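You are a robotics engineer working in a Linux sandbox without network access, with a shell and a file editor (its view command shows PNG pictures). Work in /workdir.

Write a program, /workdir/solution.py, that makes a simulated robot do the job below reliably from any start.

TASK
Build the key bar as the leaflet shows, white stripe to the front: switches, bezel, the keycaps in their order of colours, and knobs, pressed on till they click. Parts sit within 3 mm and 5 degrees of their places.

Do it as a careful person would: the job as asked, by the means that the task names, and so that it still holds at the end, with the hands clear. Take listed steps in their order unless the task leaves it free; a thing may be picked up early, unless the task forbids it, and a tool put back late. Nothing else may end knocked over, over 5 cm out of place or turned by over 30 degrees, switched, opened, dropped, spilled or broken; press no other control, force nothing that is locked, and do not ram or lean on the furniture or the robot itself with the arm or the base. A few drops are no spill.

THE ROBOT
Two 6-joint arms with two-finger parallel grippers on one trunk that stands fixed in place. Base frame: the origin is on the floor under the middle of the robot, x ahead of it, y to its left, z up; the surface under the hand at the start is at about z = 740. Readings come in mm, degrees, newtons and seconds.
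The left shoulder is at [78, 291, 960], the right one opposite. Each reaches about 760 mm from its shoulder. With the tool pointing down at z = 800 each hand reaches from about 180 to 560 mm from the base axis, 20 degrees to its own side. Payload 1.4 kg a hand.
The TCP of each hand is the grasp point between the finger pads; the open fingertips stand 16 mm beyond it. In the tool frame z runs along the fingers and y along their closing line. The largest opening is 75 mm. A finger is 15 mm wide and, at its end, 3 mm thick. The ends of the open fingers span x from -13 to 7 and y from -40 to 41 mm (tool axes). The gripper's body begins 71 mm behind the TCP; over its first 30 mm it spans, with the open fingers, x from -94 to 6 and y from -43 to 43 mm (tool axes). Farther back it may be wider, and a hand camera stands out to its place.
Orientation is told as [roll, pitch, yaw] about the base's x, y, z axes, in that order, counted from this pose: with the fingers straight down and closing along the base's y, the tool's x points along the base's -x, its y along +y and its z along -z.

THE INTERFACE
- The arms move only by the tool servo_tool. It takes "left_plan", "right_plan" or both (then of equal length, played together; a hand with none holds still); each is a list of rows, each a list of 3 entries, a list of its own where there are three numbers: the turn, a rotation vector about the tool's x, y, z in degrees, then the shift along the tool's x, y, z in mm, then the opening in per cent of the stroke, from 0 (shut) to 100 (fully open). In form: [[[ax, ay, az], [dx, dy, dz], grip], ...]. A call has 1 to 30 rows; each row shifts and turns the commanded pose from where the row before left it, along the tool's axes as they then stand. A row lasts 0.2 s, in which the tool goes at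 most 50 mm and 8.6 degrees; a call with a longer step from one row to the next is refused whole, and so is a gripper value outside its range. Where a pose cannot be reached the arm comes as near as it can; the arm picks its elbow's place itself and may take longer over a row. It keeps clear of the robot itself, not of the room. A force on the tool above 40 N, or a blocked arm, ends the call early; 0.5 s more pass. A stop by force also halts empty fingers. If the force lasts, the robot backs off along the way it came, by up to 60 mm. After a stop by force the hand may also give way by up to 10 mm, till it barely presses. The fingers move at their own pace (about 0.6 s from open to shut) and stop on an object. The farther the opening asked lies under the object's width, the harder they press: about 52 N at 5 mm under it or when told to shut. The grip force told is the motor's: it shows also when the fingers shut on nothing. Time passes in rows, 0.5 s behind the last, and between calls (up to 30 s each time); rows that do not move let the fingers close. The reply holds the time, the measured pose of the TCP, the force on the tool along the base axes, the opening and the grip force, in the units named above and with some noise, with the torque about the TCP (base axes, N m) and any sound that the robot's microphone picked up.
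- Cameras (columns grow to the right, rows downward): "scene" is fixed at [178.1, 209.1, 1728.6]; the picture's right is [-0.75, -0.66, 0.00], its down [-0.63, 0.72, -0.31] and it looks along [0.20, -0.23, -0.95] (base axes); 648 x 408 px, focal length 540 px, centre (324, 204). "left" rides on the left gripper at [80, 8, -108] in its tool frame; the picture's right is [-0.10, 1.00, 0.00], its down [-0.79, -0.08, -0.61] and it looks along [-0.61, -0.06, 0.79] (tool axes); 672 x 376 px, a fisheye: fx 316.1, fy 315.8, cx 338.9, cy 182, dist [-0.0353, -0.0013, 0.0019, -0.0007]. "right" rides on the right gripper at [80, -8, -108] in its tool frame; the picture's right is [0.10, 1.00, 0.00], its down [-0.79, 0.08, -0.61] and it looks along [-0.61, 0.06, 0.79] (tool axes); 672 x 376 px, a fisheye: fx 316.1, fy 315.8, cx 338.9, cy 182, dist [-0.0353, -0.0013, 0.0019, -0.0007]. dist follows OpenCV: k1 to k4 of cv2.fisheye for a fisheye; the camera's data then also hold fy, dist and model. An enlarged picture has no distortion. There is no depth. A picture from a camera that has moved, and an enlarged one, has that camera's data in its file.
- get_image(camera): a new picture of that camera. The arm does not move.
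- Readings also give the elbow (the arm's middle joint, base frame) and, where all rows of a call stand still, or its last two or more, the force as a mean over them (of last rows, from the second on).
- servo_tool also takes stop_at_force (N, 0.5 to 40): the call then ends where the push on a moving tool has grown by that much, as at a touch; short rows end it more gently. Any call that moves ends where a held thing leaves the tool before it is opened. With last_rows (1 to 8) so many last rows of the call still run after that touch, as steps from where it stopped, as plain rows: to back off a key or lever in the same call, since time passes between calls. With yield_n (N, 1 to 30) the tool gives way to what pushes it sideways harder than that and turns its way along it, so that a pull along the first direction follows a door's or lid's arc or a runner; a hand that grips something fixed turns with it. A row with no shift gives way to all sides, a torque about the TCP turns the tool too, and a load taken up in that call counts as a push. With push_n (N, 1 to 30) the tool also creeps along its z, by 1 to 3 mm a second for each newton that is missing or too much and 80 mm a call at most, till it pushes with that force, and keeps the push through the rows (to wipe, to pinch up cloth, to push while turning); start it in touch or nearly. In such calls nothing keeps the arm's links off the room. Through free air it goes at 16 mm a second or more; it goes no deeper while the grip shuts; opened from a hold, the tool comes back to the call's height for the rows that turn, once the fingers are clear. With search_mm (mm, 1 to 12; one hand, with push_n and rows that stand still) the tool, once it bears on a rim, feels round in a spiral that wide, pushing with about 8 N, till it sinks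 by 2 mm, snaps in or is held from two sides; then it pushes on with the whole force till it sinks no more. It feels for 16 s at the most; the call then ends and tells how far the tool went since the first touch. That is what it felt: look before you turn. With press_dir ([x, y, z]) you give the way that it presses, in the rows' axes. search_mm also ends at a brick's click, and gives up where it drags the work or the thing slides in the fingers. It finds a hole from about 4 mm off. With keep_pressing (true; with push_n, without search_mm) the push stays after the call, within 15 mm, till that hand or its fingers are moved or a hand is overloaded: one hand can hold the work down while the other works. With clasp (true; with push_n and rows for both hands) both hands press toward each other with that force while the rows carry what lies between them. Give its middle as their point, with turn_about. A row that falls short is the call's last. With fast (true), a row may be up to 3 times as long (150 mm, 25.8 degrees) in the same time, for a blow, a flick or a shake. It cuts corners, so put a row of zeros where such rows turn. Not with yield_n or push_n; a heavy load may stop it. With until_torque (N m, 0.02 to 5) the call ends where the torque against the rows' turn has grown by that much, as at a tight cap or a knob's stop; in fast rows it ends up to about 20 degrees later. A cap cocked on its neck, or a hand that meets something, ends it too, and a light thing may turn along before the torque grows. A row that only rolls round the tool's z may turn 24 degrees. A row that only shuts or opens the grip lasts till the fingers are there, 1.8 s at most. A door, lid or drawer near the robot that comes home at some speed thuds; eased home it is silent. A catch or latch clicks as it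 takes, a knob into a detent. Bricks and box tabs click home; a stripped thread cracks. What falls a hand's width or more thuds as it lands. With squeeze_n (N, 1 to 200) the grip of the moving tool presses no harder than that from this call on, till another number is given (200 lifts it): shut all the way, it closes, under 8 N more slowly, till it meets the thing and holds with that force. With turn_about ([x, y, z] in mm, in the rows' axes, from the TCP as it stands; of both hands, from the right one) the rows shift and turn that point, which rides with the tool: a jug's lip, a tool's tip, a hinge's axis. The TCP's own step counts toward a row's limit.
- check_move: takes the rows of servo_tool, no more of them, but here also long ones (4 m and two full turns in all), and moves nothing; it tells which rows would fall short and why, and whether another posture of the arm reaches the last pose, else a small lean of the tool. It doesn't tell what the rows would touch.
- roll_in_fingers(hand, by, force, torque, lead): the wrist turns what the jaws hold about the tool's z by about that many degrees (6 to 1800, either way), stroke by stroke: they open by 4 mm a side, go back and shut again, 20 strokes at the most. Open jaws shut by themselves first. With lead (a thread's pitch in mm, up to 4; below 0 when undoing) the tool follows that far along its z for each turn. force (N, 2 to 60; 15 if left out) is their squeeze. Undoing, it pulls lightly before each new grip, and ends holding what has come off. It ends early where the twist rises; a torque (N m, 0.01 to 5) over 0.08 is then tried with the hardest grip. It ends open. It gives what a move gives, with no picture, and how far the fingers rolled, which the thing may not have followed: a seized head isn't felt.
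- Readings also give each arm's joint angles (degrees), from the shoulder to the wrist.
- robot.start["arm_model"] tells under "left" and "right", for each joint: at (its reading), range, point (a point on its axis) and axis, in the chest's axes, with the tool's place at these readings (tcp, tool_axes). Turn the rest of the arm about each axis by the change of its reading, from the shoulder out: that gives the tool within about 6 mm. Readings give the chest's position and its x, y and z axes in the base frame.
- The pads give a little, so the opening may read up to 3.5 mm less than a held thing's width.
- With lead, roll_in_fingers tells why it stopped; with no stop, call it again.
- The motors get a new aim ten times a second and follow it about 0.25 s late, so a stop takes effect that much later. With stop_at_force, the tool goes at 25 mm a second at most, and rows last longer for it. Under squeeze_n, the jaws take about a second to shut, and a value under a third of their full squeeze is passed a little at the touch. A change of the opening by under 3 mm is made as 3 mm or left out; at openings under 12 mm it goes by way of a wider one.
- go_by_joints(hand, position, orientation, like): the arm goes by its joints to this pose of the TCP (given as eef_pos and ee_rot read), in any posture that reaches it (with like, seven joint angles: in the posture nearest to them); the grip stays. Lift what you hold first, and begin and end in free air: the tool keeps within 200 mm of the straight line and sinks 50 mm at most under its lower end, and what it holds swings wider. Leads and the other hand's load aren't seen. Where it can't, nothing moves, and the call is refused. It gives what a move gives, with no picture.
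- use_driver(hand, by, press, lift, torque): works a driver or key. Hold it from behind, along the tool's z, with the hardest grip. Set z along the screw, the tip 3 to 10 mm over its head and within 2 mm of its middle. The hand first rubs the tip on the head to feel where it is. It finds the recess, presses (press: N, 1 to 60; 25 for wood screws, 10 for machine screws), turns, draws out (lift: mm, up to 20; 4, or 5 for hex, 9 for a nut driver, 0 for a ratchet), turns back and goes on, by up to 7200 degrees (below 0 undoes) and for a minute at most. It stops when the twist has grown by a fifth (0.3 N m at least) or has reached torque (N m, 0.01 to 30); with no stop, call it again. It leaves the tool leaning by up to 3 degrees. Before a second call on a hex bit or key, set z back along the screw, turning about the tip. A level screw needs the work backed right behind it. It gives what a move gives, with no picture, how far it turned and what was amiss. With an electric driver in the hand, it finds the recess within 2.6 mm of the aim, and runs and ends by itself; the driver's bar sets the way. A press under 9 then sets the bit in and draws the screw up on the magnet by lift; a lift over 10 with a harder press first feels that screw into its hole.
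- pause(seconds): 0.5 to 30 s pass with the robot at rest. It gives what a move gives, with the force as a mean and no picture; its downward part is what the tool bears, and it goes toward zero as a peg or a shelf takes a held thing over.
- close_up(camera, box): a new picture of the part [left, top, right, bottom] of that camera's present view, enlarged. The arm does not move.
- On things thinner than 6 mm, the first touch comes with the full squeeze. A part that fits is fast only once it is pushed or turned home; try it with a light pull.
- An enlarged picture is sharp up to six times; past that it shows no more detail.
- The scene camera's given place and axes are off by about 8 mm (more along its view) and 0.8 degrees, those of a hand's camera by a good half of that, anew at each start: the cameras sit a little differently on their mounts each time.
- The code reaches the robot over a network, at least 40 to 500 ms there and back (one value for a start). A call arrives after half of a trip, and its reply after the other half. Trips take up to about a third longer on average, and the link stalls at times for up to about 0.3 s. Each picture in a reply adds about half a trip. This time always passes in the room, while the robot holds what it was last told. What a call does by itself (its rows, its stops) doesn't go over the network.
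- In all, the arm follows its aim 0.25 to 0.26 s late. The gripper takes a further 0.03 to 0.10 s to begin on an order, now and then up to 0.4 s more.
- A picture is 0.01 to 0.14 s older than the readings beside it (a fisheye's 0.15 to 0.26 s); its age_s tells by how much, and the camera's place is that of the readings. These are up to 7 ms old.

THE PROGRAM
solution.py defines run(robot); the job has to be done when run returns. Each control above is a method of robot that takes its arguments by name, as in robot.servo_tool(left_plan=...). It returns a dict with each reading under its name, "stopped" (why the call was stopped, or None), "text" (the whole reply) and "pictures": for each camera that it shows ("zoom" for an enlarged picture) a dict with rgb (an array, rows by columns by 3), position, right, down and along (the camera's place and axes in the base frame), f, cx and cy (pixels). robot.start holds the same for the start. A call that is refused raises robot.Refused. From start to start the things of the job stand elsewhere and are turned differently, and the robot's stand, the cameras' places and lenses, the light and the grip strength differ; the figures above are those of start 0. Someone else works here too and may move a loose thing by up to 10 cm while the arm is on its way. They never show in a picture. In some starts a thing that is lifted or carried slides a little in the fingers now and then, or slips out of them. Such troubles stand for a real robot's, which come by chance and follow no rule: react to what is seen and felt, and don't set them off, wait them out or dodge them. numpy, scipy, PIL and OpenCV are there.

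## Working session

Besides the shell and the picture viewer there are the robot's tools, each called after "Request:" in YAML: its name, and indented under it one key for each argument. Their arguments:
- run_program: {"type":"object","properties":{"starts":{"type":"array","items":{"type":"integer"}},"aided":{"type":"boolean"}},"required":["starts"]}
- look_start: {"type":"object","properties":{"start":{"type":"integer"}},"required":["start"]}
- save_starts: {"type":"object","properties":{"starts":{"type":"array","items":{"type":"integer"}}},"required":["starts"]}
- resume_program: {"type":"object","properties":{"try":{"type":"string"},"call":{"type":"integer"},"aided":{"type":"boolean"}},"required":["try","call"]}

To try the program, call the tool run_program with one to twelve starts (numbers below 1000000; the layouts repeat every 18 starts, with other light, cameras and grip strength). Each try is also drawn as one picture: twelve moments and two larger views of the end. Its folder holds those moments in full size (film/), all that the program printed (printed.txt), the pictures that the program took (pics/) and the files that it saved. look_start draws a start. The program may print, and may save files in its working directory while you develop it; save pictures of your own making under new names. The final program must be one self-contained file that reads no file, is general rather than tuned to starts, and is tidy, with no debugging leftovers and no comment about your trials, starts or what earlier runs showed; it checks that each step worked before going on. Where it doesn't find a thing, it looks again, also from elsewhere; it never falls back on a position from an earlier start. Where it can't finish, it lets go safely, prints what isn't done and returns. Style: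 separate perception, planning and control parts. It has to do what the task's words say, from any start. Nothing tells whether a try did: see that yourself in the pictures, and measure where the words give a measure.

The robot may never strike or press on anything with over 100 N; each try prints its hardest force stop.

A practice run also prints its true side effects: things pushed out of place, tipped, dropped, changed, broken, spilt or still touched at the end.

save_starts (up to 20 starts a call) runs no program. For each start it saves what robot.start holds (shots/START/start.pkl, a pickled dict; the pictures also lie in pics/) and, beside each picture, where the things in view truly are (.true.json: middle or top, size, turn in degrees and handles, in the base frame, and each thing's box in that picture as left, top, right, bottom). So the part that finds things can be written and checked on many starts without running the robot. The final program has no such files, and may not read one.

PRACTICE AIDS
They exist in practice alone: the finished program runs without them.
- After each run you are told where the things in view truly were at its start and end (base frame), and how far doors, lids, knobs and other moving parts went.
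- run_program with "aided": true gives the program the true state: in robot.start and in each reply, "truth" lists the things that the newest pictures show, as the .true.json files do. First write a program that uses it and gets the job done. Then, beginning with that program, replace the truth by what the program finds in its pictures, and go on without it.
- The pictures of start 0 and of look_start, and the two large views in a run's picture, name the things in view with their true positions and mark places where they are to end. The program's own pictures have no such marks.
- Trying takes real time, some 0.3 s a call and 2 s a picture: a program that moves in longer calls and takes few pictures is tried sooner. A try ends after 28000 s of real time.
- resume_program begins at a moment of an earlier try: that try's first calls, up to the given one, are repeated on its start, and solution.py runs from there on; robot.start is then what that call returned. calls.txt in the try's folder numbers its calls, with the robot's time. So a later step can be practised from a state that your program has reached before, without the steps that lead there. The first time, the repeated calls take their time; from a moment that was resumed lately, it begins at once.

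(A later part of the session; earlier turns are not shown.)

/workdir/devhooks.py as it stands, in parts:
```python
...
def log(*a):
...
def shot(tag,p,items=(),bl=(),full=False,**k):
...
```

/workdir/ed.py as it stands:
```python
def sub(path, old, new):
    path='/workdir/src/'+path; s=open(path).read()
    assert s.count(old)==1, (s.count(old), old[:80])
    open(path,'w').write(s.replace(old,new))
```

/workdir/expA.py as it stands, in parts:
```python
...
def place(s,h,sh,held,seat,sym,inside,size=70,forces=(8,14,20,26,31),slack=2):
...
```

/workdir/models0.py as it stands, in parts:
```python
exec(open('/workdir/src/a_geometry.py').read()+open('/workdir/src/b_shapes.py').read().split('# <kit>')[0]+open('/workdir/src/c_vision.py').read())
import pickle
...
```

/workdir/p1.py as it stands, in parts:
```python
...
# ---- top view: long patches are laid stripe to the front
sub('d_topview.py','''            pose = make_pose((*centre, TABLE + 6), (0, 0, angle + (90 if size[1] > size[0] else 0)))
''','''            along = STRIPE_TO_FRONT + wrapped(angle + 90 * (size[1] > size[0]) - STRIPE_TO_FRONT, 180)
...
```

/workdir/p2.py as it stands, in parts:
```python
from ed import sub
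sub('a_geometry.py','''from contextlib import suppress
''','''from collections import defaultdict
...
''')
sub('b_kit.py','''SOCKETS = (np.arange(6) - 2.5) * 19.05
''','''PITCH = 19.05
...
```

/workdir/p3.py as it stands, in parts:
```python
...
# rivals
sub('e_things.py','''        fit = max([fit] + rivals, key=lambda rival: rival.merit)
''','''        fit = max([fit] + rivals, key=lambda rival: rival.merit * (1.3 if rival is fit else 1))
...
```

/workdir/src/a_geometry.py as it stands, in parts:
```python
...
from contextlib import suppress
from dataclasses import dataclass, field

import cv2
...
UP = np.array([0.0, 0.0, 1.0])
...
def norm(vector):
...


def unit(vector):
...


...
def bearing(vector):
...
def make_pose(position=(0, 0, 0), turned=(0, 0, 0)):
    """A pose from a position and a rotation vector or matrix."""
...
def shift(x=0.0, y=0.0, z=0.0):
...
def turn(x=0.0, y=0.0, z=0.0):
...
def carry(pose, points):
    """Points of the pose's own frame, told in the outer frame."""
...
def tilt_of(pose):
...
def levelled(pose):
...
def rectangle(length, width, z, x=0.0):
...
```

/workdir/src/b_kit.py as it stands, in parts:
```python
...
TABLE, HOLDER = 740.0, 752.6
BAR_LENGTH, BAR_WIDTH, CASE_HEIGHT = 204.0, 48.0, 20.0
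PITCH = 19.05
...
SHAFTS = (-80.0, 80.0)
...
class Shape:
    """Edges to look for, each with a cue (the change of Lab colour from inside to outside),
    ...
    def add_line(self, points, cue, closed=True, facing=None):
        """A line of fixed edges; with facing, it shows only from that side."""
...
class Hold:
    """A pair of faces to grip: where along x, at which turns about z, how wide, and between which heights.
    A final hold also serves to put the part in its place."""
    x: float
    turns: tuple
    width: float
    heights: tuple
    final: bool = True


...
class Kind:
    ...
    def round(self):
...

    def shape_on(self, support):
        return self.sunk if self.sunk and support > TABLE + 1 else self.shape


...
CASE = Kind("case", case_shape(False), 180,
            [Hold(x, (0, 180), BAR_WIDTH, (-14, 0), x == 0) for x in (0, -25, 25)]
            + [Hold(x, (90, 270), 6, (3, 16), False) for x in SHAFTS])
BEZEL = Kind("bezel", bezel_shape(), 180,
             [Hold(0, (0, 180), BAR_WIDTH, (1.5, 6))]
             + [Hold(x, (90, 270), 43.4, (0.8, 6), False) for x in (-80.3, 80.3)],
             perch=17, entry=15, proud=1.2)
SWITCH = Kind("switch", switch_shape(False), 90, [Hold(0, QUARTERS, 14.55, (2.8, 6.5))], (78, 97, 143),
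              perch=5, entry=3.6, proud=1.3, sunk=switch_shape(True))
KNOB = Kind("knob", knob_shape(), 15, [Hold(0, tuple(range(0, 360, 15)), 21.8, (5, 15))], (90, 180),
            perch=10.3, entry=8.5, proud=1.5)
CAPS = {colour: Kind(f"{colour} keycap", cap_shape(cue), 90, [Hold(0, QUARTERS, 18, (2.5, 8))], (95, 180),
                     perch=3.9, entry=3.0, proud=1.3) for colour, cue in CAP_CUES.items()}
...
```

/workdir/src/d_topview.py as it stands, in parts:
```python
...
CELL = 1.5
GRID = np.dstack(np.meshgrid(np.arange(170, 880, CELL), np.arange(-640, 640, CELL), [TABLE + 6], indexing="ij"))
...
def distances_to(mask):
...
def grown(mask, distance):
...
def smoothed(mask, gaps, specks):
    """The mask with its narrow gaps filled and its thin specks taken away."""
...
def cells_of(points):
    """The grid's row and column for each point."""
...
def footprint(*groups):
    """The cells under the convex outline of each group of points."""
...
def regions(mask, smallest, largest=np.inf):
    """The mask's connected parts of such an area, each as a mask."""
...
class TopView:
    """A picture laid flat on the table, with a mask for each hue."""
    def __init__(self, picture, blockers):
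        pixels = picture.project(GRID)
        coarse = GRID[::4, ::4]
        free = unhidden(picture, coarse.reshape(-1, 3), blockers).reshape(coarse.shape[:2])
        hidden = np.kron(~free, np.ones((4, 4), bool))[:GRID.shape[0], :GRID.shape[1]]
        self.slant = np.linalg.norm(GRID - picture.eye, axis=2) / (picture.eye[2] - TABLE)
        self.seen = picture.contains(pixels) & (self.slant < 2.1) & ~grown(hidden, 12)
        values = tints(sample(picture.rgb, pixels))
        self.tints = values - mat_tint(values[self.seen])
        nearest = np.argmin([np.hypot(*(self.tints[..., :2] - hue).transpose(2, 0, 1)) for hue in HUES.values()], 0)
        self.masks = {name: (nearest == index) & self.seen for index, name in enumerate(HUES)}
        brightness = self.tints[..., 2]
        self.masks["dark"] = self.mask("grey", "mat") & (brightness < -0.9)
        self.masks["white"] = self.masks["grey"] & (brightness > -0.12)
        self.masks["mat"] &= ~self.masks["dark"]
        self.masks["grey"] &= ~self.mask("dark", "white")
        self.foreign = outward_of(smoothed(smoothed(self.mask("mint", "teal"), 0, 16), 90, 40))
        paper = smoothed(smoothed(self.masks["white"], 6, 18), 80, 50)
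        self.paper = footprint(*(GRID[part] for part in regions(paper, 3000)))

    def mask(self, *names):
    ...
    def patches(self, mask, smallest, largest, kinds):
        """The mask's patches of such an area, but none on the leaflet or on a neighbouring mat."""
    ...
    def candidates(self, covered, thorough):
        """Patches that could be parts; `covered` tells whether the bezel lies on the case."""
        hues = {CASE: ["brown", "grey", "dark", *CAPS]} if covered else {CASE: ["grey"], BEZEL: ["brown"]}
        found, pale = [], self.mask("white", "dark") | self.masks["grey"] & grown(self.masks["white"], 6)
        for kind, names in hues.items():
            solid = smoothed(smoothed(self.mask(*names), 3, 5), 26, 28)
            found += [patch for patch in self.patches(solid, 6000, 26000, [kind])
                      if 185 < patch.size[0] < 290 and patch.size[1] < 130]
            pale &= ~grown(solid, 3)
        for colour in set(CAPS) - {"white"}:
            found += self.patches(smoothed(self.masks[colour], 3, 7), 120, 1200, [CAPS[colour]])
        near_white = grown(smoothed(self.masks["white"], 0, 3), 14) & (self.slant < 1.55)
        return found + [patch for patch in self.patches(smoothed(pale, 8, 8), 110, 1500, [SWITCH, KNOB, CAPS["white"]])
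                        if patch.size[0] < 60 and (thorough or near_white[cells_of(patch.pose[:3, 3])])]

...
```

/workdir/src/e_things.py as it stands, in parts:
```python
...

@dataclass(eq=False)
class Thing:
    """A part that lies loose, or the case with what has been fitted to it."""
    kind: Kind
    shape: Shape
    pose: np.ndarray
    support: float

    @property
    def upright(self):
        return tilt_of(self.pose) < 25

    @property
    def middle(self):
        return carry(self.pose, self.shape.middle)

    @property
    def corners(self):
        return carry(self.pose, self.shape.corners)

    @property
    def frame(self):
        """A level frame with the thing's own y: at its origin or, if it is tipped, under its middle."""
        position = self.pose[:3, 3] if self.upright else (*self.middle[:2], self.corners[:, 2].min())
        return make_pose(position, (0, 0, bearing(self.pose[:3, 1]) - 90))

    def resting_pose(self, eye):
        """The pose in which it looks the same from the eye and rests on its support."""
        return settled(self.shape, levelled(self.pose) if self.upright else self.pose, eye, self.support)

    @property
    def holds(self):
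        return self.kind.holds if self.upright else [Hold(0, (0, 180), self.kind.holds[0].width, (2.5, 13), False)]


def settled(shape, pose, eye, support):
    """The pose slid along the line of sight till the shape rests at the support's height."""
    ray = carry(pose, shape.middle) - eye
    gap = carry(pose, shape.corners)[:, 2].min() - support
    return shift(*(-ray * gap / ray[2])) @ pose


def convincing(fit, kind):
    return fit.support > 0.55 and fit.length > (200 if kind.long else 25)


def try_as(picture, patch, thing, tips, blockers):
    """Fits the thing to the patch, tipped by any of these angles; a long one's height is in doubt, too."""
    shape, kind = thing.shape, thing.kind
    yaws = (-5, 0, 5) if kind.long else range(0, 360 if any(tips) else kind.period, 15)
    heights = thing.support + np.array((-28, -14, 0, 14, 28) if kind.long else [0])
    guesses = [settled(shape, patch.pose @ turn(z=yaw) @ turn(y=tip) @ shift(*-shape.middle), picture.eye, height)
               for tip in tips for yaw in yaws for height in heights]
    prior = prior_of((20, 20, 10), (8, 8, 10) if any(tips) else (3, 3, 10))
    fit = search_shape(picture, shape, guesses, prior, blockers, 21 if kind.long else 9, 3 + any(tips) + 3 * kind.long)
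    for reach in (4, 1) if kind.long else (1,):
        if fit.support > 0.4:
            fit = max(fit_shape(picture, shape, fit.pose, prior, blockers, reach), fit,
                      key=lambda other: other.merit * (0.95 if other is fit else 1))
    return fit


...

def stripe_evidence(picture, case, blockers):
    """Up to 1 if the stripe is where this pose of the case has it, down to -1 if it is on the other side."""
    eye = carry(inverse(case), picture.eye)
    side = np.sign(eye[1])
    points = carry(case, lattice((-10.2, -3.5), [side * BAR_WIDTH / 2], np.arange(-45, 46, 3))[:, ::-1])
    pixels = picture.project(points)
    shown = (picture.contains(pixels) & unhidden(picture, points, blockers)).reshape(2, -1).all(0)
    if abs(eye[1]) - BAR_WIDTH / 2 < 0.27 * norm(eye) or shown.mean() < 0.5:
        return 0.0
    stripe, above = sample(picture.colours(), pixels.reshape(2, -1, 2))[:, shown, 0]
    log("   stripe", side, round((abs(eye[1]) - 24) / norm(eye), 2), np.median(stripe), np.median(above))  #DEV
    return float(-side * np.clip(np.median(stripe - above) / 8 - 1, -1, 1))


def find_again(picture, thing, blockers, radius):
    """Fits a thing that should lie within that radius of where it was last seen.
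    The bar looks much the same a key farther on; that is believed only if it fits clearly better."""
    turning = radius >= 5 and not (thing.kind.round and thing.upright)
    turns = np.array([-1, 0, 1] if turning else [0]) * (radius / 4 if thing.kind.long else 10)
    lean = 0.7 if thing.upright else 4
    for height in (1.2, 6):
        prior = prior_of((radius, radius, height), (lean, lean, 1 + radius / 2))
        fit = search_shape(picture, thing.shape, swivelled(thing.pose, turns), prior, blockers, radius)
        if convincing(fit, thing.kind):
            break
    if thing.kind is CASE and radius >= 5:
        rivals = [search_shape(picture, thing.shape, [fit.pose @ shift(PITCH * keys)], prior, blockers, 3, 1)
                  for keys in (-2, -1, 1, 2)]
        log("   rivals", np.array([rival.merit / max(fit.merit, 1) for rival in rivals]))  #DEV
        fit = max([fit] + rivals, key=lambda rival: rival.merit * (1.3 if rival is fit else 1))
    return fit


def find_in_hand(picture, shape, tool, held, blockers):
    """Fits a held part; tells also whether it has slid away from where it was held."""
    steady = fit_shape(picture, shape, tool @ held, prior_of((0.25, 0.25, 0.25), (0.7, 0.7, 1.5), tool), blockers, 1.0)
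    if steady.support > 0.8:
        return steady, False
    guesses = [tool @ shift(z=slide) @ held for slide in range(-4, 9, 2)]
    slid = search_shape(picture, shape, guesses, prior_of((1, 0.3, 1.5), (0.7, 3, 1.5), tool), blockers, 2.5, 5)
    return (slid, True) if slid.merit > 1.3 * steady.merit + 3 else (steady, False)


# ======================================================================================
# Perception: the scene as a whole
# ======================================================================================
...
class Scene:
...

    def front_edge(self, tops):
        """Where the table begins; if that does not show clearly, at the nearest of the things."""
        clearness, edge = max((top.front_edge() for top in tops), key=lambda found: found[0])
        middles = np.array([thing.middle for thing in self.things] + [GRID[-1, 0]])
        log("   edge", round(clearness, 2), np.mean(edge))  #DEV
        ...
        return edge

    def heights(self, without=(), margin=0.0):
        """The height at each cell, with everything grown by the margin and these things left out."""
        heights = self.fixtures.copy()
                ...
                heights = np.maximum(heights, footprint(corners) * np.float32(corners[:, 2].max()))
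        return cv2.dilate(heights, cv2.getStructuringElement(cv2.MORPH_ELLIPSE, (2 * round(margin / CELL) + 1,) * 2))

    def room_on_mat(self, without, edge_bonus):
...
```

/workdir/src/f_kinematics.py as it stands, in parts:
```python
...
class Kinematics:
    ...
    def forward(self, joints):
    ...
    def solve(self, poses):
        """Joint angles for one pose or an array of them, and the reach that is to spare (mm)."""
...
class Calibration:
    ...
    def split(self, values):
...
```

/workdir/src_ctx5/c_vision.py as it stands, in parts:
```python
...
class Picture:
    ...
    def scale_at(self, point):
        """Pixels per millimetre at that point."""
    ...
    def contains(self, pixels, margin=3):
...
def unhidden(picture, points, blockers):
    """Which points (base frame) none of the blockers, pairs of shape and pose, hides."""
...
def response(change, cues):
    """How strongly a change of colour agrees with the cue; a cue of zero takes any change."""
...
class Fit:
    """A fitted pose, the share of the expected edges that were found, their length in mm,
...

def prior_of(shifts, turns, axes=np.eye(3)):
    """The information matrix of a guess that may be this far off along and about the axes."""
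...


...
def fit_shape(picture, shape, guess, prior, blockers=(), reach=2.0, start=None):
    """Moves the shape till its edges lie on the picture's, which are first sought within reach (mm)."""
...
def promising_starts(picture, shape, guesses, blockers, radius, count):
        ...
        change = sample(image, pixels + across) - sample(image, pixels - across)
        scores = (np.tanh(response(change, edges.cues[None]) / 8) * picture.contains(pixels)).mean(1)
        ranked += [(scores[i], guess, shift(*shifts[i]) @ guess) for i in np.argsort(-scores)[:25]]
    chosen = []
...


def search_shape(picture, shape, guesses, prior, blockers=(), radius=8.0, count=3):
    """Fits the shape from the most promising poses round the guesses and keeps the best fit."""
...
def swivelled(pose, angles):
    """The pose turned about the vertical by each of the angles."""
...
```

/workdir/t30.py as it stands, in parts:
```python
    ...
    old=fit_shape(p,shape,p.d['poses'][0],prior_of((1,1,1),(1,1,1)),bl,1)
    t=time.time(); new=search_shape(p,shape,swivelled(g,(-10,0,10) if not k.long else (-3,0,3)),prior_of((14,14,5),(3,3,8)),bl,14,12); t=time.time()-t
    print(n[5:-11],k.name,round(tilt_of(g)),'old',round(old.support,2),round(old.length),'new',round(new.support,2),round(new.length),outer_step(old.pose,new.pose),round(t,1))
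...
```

View /workdir/view/b.png

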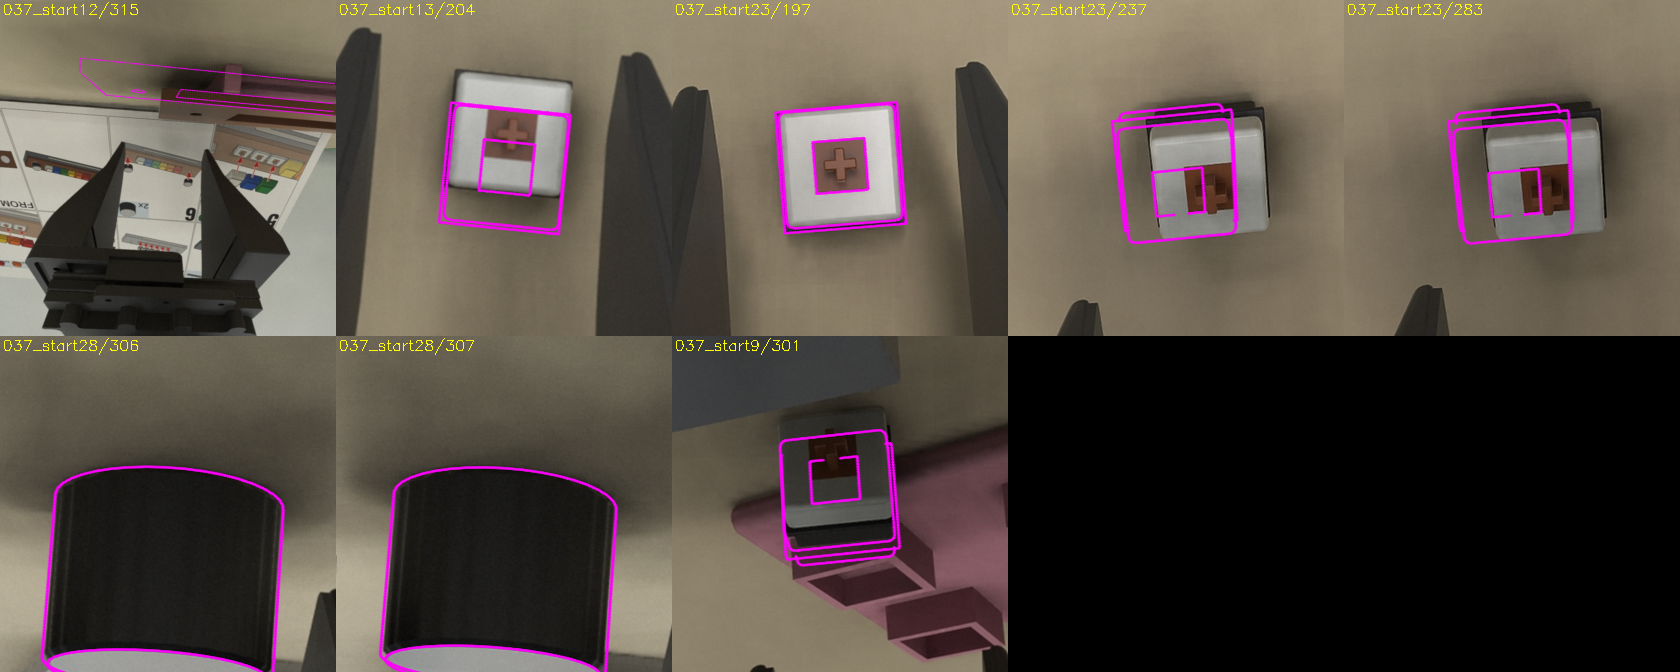

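```bash
cd /workdir && cp -r src src_ctx6 && python3 - <<'EOF'
from ed import sub
sub('c_vision.py','''        scores = (np.tanh(response(change, edges.cues[None]) / 8) * picture.contains(pixels)).mean(1)
''','''        strength = np.maximum(response(change, edges.cues[None]), 0.25 * np.linalg.norm(change, axis=-1))
        scores = (np.tanh(strength / 8) * picture.contains(pixels)).mean(1)
''')
EOF
sed -i 's/bl,14,12)/bl,14,4)/' t30.py; python3 t30.py | grep -v knob; cat > t31.py <<'EOF'
import re,glob,numpy as np
np.set_printoptions(precision=2,suppress=True)
seqs=[]; sup=[]
for f in glob.glob('runs/03[67]_start*/log.txt'):
    L=open(f).read().split('\n'); cur=[]
    for i,l in enumerate(L):
        if l.startswith(('SEAT','TAKE')):
            if len(cur)>1: seqs.append(np.array(cur))
            cur=[]
        m=re.match(r'\s+trim \[(.*)\] \[(.*)\]',l)
        if m and any('SIGHT' in x for x in L[i+1:i+4]):
            miss,trim=(np.array(g.split(),float) for g in m.groups()); before=trim+0.65*np.clip(miss,-5,5)
            cur.append(np.r_[(miss-before)[:2],before[:2]])
        m=re.match(r'\s+bar ([\d.]+) (\d+) SIGHT',l)
        if m: sup.append(float(m.group(1)))
print(len(seqs),np.percentile(sup,[0,0.5,1,2,5,10,50]))
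for gains in ([.65]*20,[.8,.5,.35]+[.3]*17,[.65,.45,.35]+[.25]*17,[.5,.4]+[.3]*18,[1,.5,.33,.25]+[.2]*16):
    errs={}
    for s in seqs:
        t=s[0,2:].copy()
        for k,r in enumerate(s[:,:2]):
            e=r+t; errs.setdefault(min(k,4),[]).append(e); t-=gains[k]*np.clip(e,-5,5)
    print(gains[:4],[np.sqrt(np.mean(np.square(v),0)) for k,v in sorted(errs.items())])
print([len(v) for k,v in sorted(errs.items())])
EOF
python3 t31.py
```

```text
036_start11/191 bezel 0 old 0.7 380 new 0.7 379 [-0.11 -0.    0.06 -0.01  0.03 -0.03] 0.1
037_start12/315 bezel 0 old 0.49 266 new 0.47 243 [-14.27  -3.08   2.73   0.55   7.65  -0.19] 0.1
037_start12/353 bezel 0 old 0.69 396 new 0.71 395 [-1.89  0.19  0.54 -0.01  0.27 -0.13] 0.1
037_start12/354 bezel 1 old 0.69 375 new 0.71 381 [-9.63 -4.26  0.73  0.18  0.93  0.83] 0.1
037_start13/204 switch 0 old 0.27 40 new 0.91 132 [-2.12  3.46  7.91  0.88  0.86 -0.17] 0.3
037_start15/096 green keycap 0 old 0.0 0 new 0.0 0 [  0.   0.   0.   0.   0. -10.] 0.2
037_start16/218 bezel 0 old 0.69 370 new 0.7 382 [0.13 0.01 0.28 0.4  1.   0.91] 0.1
037_start23/197 switch 0 old 0.32 23 new 0.94 138 [-14.63   3.36   3.11   0.56  -0.14  -3.24] 0.2
037_start23/237 switch 0 old 0.34 52 new 0.87 131 [-0.78 -4.24 -0.85 -0.72  2.48 -2.12] 0.2
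037_start23/283 switch 0 old 0.39 58 new 0.86 128 [-1.29 -4.09  0.18 -1.17  2.11 -1.13] 0.2
037_start9/301 switch 93 old 0.54 86 new 0.86 138 [ 0.19 -0.06 -3.11  0.55  2.28  0.1 ] 0.3
107 [0.36 0.4  0.42 0.44 0.55 0.66 0.89]
[0.65, 0.65, 0.65, 0.65] [array([1.15, 1.02]), array([0.85, 0.69]), array([1.28, 0.74]), array([1.28, 0.67]), array([1.28, 0.81])]
[0.8, 0.5, 0.35, 0.3] [array([1.15, 1.02]), array([0.89, 0.68]), array([1.22, 0.77]), array([1.01, 0.73]), array([1.17, 0.9 ])]
[0.65, 0.45, 0.35, 0.25] [array([1.15, 1.02]), array([0.85, 0.69]), array([1.19, 0.76]), array([1.01, 0.71]), array([1.17, 0.91])]
[0.5, 0.4, 0.3, 0.3] [array([1.15, 1.02]), array([0.86, 0.73]), array([1.16, 0.76]), array([0.98, 0.71]), array([1.18, 0.88])]
[1, 0.5, 0.33, 0.25] [array([1.15, 1.02]), array([0.97, 0.72]), array([1.24, 0.8 ]), array([0.99, 0.77]), array([1.17, 0.95])]
[107, 107, 58, 35, 99]
```

```bash
cd /workdir && python3 - <<'EOF'
from ed import sub
# ---------------- kit
sub('a_geometry.py','from dataclasses import dataclass, field\n','from dataclasses import dataclass, field, replace\n')
sub('b_kit.py','''    A final hold also serves to put the part in its place."""
    x: float
    turns: tuple
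    width: float
    heights: tuple
    final: bool = True
''','''    A final hold also serves to put the part in its place. The fingers open wider by the play."""
    x: float
    turns: tuple
    width: float
    heights: tuple
    final: bool = True
    play: float = 13.0
    cost: float = 0.0
''')
sub('b_kit.py','''    def shape_on(self, support):''','''    @property
    def askew(self):
        """Turns that cover the ways in which it can lie propped on something."""
        if self.long:
            return [turn(x=roll) for roll in (-30, -15, 15, 30)] + [turn(y=pitch) for pitch in (-7, 7)]
        spins = [0] if self.round else (-30, 0, 30)
        return [turn(y=tip) @ turn(z=spin) for tip in range(25, 170, 23) for spin in spins]

    def shape_on(self, support):''')
sub('b_kit.py','''            [Hold(x, (0, 180), BAR_WIDTH, (-14, 0), x == 0) for x in (0, -25, 25)]
            + [Hold(x, (90, 270), 6, (3, 16), False) for x in SHAFTS])''','''            [Hold(x, (0, 180), BAR_WIDTH, (-14, 0), x == 0, cost=abs(x) / 50) for x in (0, -25, 25)]
            + [Hold(x, (90, 270), 6, (3, 16), False, cost=0.5) for x in SHAFTS])''')
sub('b_kit.py','''(0.8, 6), False) for x in (-80.3, 80.3)],''','''(0.8, 6), False, cost=0.5) for x in (-80.3, 80.3)],''')

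# ---------------- top view
sub('d_topview.py','''        hues = {CASE: ["brown", "grey", "dark", *CAPS]} if covered else {CASE: ["grey"], BEZEL: ["brown"]}
        found, pale = [], self.mask("white", "dark") | self.masks["grey"] & grown(self.masks["white"], 6)
        for kind, names in hues.items():
            solid = smoothed(smoothed(self.mask(*names), 3, 5), 26, 28)
            found += [patch for patch in self.patches(solid, 6000, 26000, [kind])
                      if 185 < patch.size[0] < 290 and patch.size[1] < 130]
            pale &= ~grown(solid, 3)
''','''        shine = smoothed(smoothed(self.masks["white"], 6, 18), 26, 28) & ~grown(self.paper, 15)
        hues = {CASE: ["brown", "grey", "dark", *CAPS]} if covered else {CASE: ["grey"], BEZEL: ["brown"]}
        found, pale = [], self.mask("white", "dark") | self.masks["grey"] & grown(self.masks["white"], 6)
        for kind, names in hues.items():
            solid = smoothed(smoothed(self.mask(*names) | shine & (kind is CASE), 3, 5), 26, 28)
            found += [patch for patch in self.patches(solid, 6000, 26000, [kind])
                      if 185 < patch.size[0] < 290 and patch.size[1] < 130]
            pale &= thorough | ~grown(solid, 3)
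''')
sub('d_topview.py','''        paper = smoothed(smoothed(self.masks["white"], 6, 18), 80, 50)
''','''        paper = smoothed(smoothed(self.masks["white"], 6, 18), 80, 64)
''')
sub('d_topview.py','''        self.slant = np.linalg.norm(GRID - picture.eye, axis=2) / (picture.eye[2] - TABLE)
        self.seen = picture.contains(pixels) & (self.slant < 2.1) & ~grown(hidden, 12)
''','''        slant = np.linalg.norm(GRID - picture.eye, axis=2) / (picture.eye[2] - TABLE)
        self.seen, self.steep = picture.contains(pixels) & (slant < 2.1) & ~grown(hidden, 12), slant < 1.55
''')
sub('d_topview.py','''14) & (self.slant < 1.55)''','''14) & self.steep''')

# ---------------- things
s=open('src/e_things.py').read()
a=s.index('    @property\n    def upright'); b=s.index('def stripe_evidence')
s=s[:a]+'''    @property
    def upright(self):
        return self.kind.long or tilt_of(self.pose) < 25

    @property
    def propped(self):
        return self.kind.long and tilt_of(self.pose) > 7

    @property
    def middle(self):
        return carry(self.pose, self.shape.middle)

    @property
    def corners(self):
        return carry(self.pose, self.shape.corners)

    @property
    def bottom(self):
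        return self.corners[:, 2].min()

    @property
    def frame(self):
        """The frame for its grips: level with the thing's own y, at its origin or, if it is tipped,
        under its middle. A propped thing's leans with it."""
        position = self.pose[:3, 3] if self.upright else (*self.middle[:2], self.bottom)
        return self.pose if self.propped else make_pose(position, (0, 0, bearing(self.pose[:3, 1]) - 90))

    def resting_pose(self, eye):
        """The pose in which it looks the same from the eye and rests on its support."""
        pose = levelled(self.pose) if self.upright and not self.propped else self.pose
        return settled(self.shape, pose, eye, self.support)

    @property
    def holds(self):
        """A thing that does not lie level is gripped wherever the fingers get at it, to be set down anew."""
        if self.propped:
            return [replace(hold, heights=(np.interp(share, (0, 1), hold.heights), hold.heights[1]), final=False,
                            play=play, cost=hold.cost + 2 * share + 20 / play)
                    for hold in self.kind.holds for share in (0, 0.35) for play in (12, 21)]
        if self.upright:
            return self.kind.holds
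        top, width, length = np.ptp(self.corners[:, 2]), self.kind.holds[0].width, np.ptp(self.shape.corners[:, 2])
        bands = [(2.5, 13), (top - 7.5, top)]
        across = [Hold(0, (0, 180), width, band, False, cost=index) for index, band in enumerate(bands)]
        endwise = [Hold(0, (90, 270), length, band, False, cost=2 + index) for index, band in enumerate(bands)]
        return across[:1 if self.kind.round else 2] + endwise * (abs(tilt_of(self.pose) - 90) < 20)


def settled(shape, pose, eye, support):
    """The pose slid along the line of sight till the shape rests at the support's height."""
    ray = carry(pose, shape.middle) - eye
    gap = carry(pose, shape.corners)[:, 2].min() - support
    return shift(*(-ray * gap / ray[2])) @ pose


def spun_level(kind, pose):
    """Of the poses in which a tipped thing looks the same, the one whose y lies most level."""
    spins = [pose @ turn(z=angle) for angle in range(0, 360, 1 if kind.round else kind.period)]
    return pose if kind.long or not 20 < tilt_of(pose) < 170 else min(spins, key=lambda spun: spun[2, 0])


def convincing(fit, kind):
    return fit.support > 0.55 and fit.length > (200 if kind.long else 25)


def try_as(picture, patch, thing, leans, blockers):
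    """Fits the thing to the patch, upright or in any of these leans; a long one's height is in doubt, too."""
    shape, kind = thing.shape, thing.kind
    yaws = (-5, 0, 5) if kind.long else range(0, 360 if leans else kind.period, 20 if len(leans) > 3 else 15)
    heights = thing.support + np.array((-28, -14, 0, 14, 28) if kind.long else [0])
    guesses = [settled(shape, patch.pose @ turn(z=yaw) @ lean @ shift(*-shape.middle), picture.eye, height)
               for lean in leans or [turn()] for yaw in yaws for height in heights]
    prior = prior_of((20, 20, 10), (8, 8, 10) if leans else (3, 3, 10))
    count = 3 + 3 * kind.long + min(len(leans), 4)
    fit = search_shape(picture, shape, guesses, prior, blockers, 21 if kind.long else 9, count)
    for reach in (4, 1) if kind.long else (1,):
        if fit.support > 0.4:
            fit = max(fit_shape(picture, shape, fit.pose, prior, blockers, reach), fit,
                      key=lambda other: other.merit * (0.95 if other is fit else 1))
    return fit


def recognise(picture, patch, shape_of_bar, blockers, disturbed):
    """The thing that explains the patch best, with its fit. Upright things are tried first, then tipped
    ones, and if things may have been disturbed, those that lie askew; these have to fit clearly better."""
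    trials = ([(kind, [], False) for kind in patch.kinds]
              + [(kind, [turn(y=tip) for tip in kind.tipped], False) for kind in patch.kinds if kind.tipped]
              + [(kind, kind.askew, True) for kind in patch.kinds if disturbed])
    thing, best = None, Fit(patch.pose)
    for kind, leans, askew in trials:
        if best.support > (0.7 if leans and tilt_of(best.pose) < 7 else 0.78 if askew else 0.85):
            break
        support = TABLE if kind is CASE else patch.support
        shape = shape_of_bar if kind is CASE else kind.shape if leans else kind.shape_on(support)
        fit = try_as(picture, patch, Thing(kind, shape, patch.pose, support), leans, blockers)
        if convincing(fit, kind) and fit.merit > best.merit * (1.15 if askew else 1) and fit.support > 0.62 * askew:
            fit.pose = spun_level(kind, fit.pose)
            thing, best = Thing(kind, shape, fit.pose, support), fit
    log("   seen", patch.pose[:2, 3], patch.support, patch.kinds[0].name, "->", thing and thing.kind.name, round(best.support, 2), round(best.length), round(tilt_of(best.pose)))  #DEV
    shot("seen", picture, [(thing.shape, best.pose)] if thing else [(Shape().add_line(rectangle(*patch.size, 0), UP), patch.pose)], blockers, best.support < 0.7, patch=patch)  #DEV
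    return thing and (thing, best)


'''+s[b:]
a=s.index('def find_again'); b=s.index('def find_in_hand')
s=s[:a]+'''def find_again(picture, thing, blockers, radius):
    """Fits a thing that should lie within that radius of where it was last seen.
    The bar looks much the same a key farther on; that is believed only if it fits clearly better."""
    kind = thing.kind
    turning = radius >= 5 and not (kind.round and thing.upright)
    guesses = swivelled(thing.pose, np.array([-1, 0, 1] if turning else [0]) * (radius / 4 if kind.long else 10))
    lean = 0.7 if thing.upright and not thing.propped else 4
    fit = Fit(thing.pose)
    for height, count in ((1.2, 3), (6, 6)):
        if fit.support < 0.7:
            prior = prior_of((radius, radius, height), (lean, lean, 1 + radius / 2))
            prior += kind.round * prior_of((np.inf,) * 3, (np.inf, np.inf, 0.05), thing.pose)
            fit = better(fit, search_shape(picture, thing.shape, guesses, prior, blockers, radius, count), 1.1)
    if kind is CASE and radius >= 5:
        rivals = [search_shape(picture, thing.shape, [fit.pose @ shift(PITCH * keys)], prior, blockers, 3, 1)
                  for keys in (-2, -1, 1, 2)]
        log("   rivals", np.array([rival.merit / max(fit.merit, 1) for rival in rivals]))  #DEV
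        fit = better(fit, max(rivals, key=lambda rival: rival.merit), 1.3)
    return fit


def follow_bar(picture, shape, pose, blockers):
    """Fits the bar in a near picture, taken a small move after the last."""
    fit = fit_shape(picture, shape, pose, prior_of((1.2, 1.2, 0.6), (0.4, 0.4, 0.7)), blockers, 2.5)
    if fit.support < 0.75:
        prior = prior_of((4, 3, 1.2), (0.5, 0.5, 1))
        fit = better(fit, search_shape(picture, shape, [pose], prior, blockers, 7, 5), 1.1)
    return fit


'''+s[b:]
a=s.index('@dataclass(eq=False)\nclass Sighting'); b=s.index('    @property\n    def things')
s=s[:a]+'''@dataclass(eq=False)
class Sighting:
    """A thing as one view shows it; `seen` is its pose in the tool's frame."""
    thing: Thing
    fit: Fit
    seen: np.ndarray
    stripe: float
    picture: Picture

    @property
    def rank(self):
        return self.fit.support ** 3 * self.picture.scale_at(self.thing.middle)

    def doubt(self, long, small):
        """The covariance of an error along the line of sight, as that share of the distance."""
        along = (self.thing.middle - self.picture.eye) * (long if self.thing.kind.long else small)
        return np.outer(along, along)

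    def bottom_by(self, sightings):
        """The height of the thing's lowest corner, by where the lines of sight to it cross."""
        thing = self.thing
        same = [other for other in sightings
                if other.thing.kind is thing.kind and norm(other.thing.middle - thing.middle) < 25]
        weights = [np.linalg.inv(4 * np.eye(3) + other.doubt(0.005, 0.03)) for other in same]
        middle = np.linalg.solve(sum(weights), sum(weight @ other.thing.middle for weight, other in zip(weights, same)))
        return thing.bottom + middle[2] - thing.middle[2]


@dataclass(eq=False)
class View:
    """A hand camera's whole picture with the things recognised in it."""
    hand: object
    read_joints: np.ndarray
    picture: Picture
    gripper: Shape
    sightings: list = field(default_factory=list)

    def top_view(self):
        """Places the picture and its things by the hand's present calibration."""
        tool = self.hand.arm.forward(self.read_joints + self.hand.offsets)
        self.picture.pose = tool @ self.hand.mount
        for sighting in self.sightings:
            sighting.thing.pose = tool @ sighting.seen
        return TopView(self.picture, [(self.gripper, tool)])


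class Scene:
    """The case (`bar`), the loose parts, the heights of all else, and the mat's free ground.

    `stripe` tells how sure it is that the case's stripe is where its pose has it.
    """

    def __init__(self, views, seats):
        """The seats are those that may hold a part."""
        masks, edges = False, []
        for view in views:
            top = view.top_view()
            masks |= np.array([top.seen, top.masks["mat"], top.masks["pink"], top.paper, top.foreign])
            edges.append(top.front_edge())
        seen, mat, pink, paper, foreign = masks
        holders = footprint(*(GRID[part] for part in regions(smoothed(smoothed(pink & ~mat, 0, 6), 34, 20), 1000)))
        sightings = sorted((sighting for view in views for sighting in view.sightings), key=lambda found: -found.rank)
        for sighting, bottom in [(sighting, sighting.bottom_by(sightings)) for sighting in sightings]:
            log("   bottom", sighting.thing.kind.name, sighting.thing.middle, round(sighting.thing.bottom, 1), round(bottom, 1))  #DEV
            self.put_down(sighting.thing, sighting.picture.eye, bottom, holders)
        self.bar, self.stripe = self.turned_by_stripe([found for found in sightings if found.thing.kind is CASE])
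        self.loose = []
        for sighting in sightings:
            if self.is_new(sighting, seats) and not (foreign | paper)[cells_of(sighting.thing.middle)]:
                self.loose.append(sighting.thing)
        self.fixtures = self.fixture_heights(seen & ~mat, holders, paper)
        self.ground = smoothed(seen, 30, 0) & ~grown(foreign, 10) & (GRID[..., 0] > self.front_edge(edges) + 5)

    @staticmethod
    def put_down(thing, eye, bottom, holders):
        """Moves a sighted thing along the line of sight onto the table, a holder, or whatever else it lies on."""
        kind = thing.kind
        if thing.upright and not kind.long:
            inside = [holders[cells_of(carry(settled(kind.shape, thing.pose, eye, height), kind.shape.middle))]
                      for height in (TABLE, HOLDER)]
            level, doubt = HOLDER if any(inside) else TABLE, 15
        else:
            on_holder = kind is BEZEL and not thing.propped and bottom > (TABLE + HOLDER) / 2
            level, doubt = HOLDER if on_holder else TABLE, 9 if kind.long else 5
        thing.support = level if bottom < level + doubt else bottom
        if thing.upright and not kind.long:
            thing.shape = kind.shape_on(thing.support)
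        thing.pose = thing.resting_pose(eye)

    @staticmethod
    def turned_by_stripe(sightings):
        """The best sighting of the case, turned as the stripe tells, and how clearly it does."""
        if not sightings:
            return None, 0.0
        bar = sightings[0].thing
        along = bar.pose[:3, 0]
        evidence = sum(sighting.stripe * np.sign(sighting.thing.pose[:3, 0] @ along) for sighting in sightings)
        bar.pose = bar.pose @ turn(z=180 * (evidence < 0))
        return bar, abs(evidence)

    def is_new(self, sighting, seats):
        """Whether this is a loose part that has not been listed yet. Over the bar, a part has to lie
        on top of it, and is not loose if it stands on a seat."""
        thing, bar, eye = sighting.thing, self.bar, sighting.picture.eye
        if thing.kind is CASE or any(other.kind is thing.kind not in (SWITCH, KNOB)
                                     or norm(other.middle[:2] - thing.middle[:2]) < 15 for other in self.loose):
            return False
        if bar is None or bar.propped or unhidden(sighting.picture, thing.middle[None], [(bar.shape, bar.pose)])[0] \\
                and thing.support < bar.pose[2, 3] - 6:
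            return True
        ray = unit(thing.middle - eye)
        beside = [norm(np.cross(carry(bar.pose @ seat.pose, seat.kind.shape.middle) - eye, ray)) for seat in seats]
        seated = min(beside, default=np.inf) < (8 if thing.upright or sighting.fit.support < 0.75 else 0)
        return thing.bottom > bar.pose[2, 3] - 6 and sighting.fit.support > 0.7 and not seated

    def fixture_heights(self, not_mat, holders, paper):
        """The heights of the holders with their low borders, of the leaflet, and of what is not known."""
        things = footprint(*(thing.corners for thing in self.things))
        high = ~grown(~holders, 8) | footprint(
            *(thing.corners for thing in self.loose if thing.kind is BEZEL and thing.support == HOLDER))
        unknown = smoothed(not_mat & ~grown(things | holders, 20), 0, 10)
        paper = paper & ~things
        return np.select([paper, unknown, high, holders],
                         [TABLE + 15 + 2 * distances_to(~paper), TABLE + 18, HOLDER - 0.6, TABLE + 4],
                         TABLE).astype(np.float32)

'''+s[b:]
open('src/e_things.py','w').write(s)
sub('e_things.py','''    def front_edge(self, tops):''','''    def front_edge(self, edges):''')
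sub('e_things.py','''max((top.front_edge() for top in tops), key=lambda found: found[0])''','''max(edges, key=lambda found: found[0])''')
sub('e_things.py','''    def heights(self, without=(), margin=0.0):
        """The height at each cell, with everything grown by the margin and these things left out."""''','''    def heights(self, without=()):
        """The height at each cell, with these things left out."""''')
sub('e_things.py','''        return cv2.dilate(heights, cv2.getStructuringElement(cv2.MORPH_ELLIPSE, (2 * round(margin / CELL) + 1,) * 2))
''','''        return heights
''')
sub('e_things.py','''    return (slid, True) if slid.merit''','''    return (slid, True) if slid.merit''')
sub('c_vision.py','''def prior_of(''','''def better(fit, rival, margin):
    """The rival if its merit is higher by that factor, else the fit."""
    return rival if rival.merit > max(fit.merit * margin, fit.merit) else fit


def prior_of(''')
sub('e_things.py','''            fit = max(fit_shape(picture, shape, fit.pose, prior, blockers, reach), fit,
                      key=lambda other: other.merit * (0.95 if other is fit else 1))
''','''            fit = better(fit_shape(picture, shape, fit.pose, prior, blockers, reach), fit, 1.05)
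''')
EOF
grep -n "beside\|seated" src/e_things.py | head
```

```text
284:        beside = [norm(np.cross(carry(bar.pose @ seat.pose, seat.kind.shape.middle) - eye, ray)) for seat in seats]
285:        seated = min(beside, default=np.inf) < (8 if thing.upright or sighting.fit.support < 0.75 else 0)
286:        return thing.bottom > bar.pose[2, 3] - 6 and sighting.fit.support > 0.7 and not seated
```

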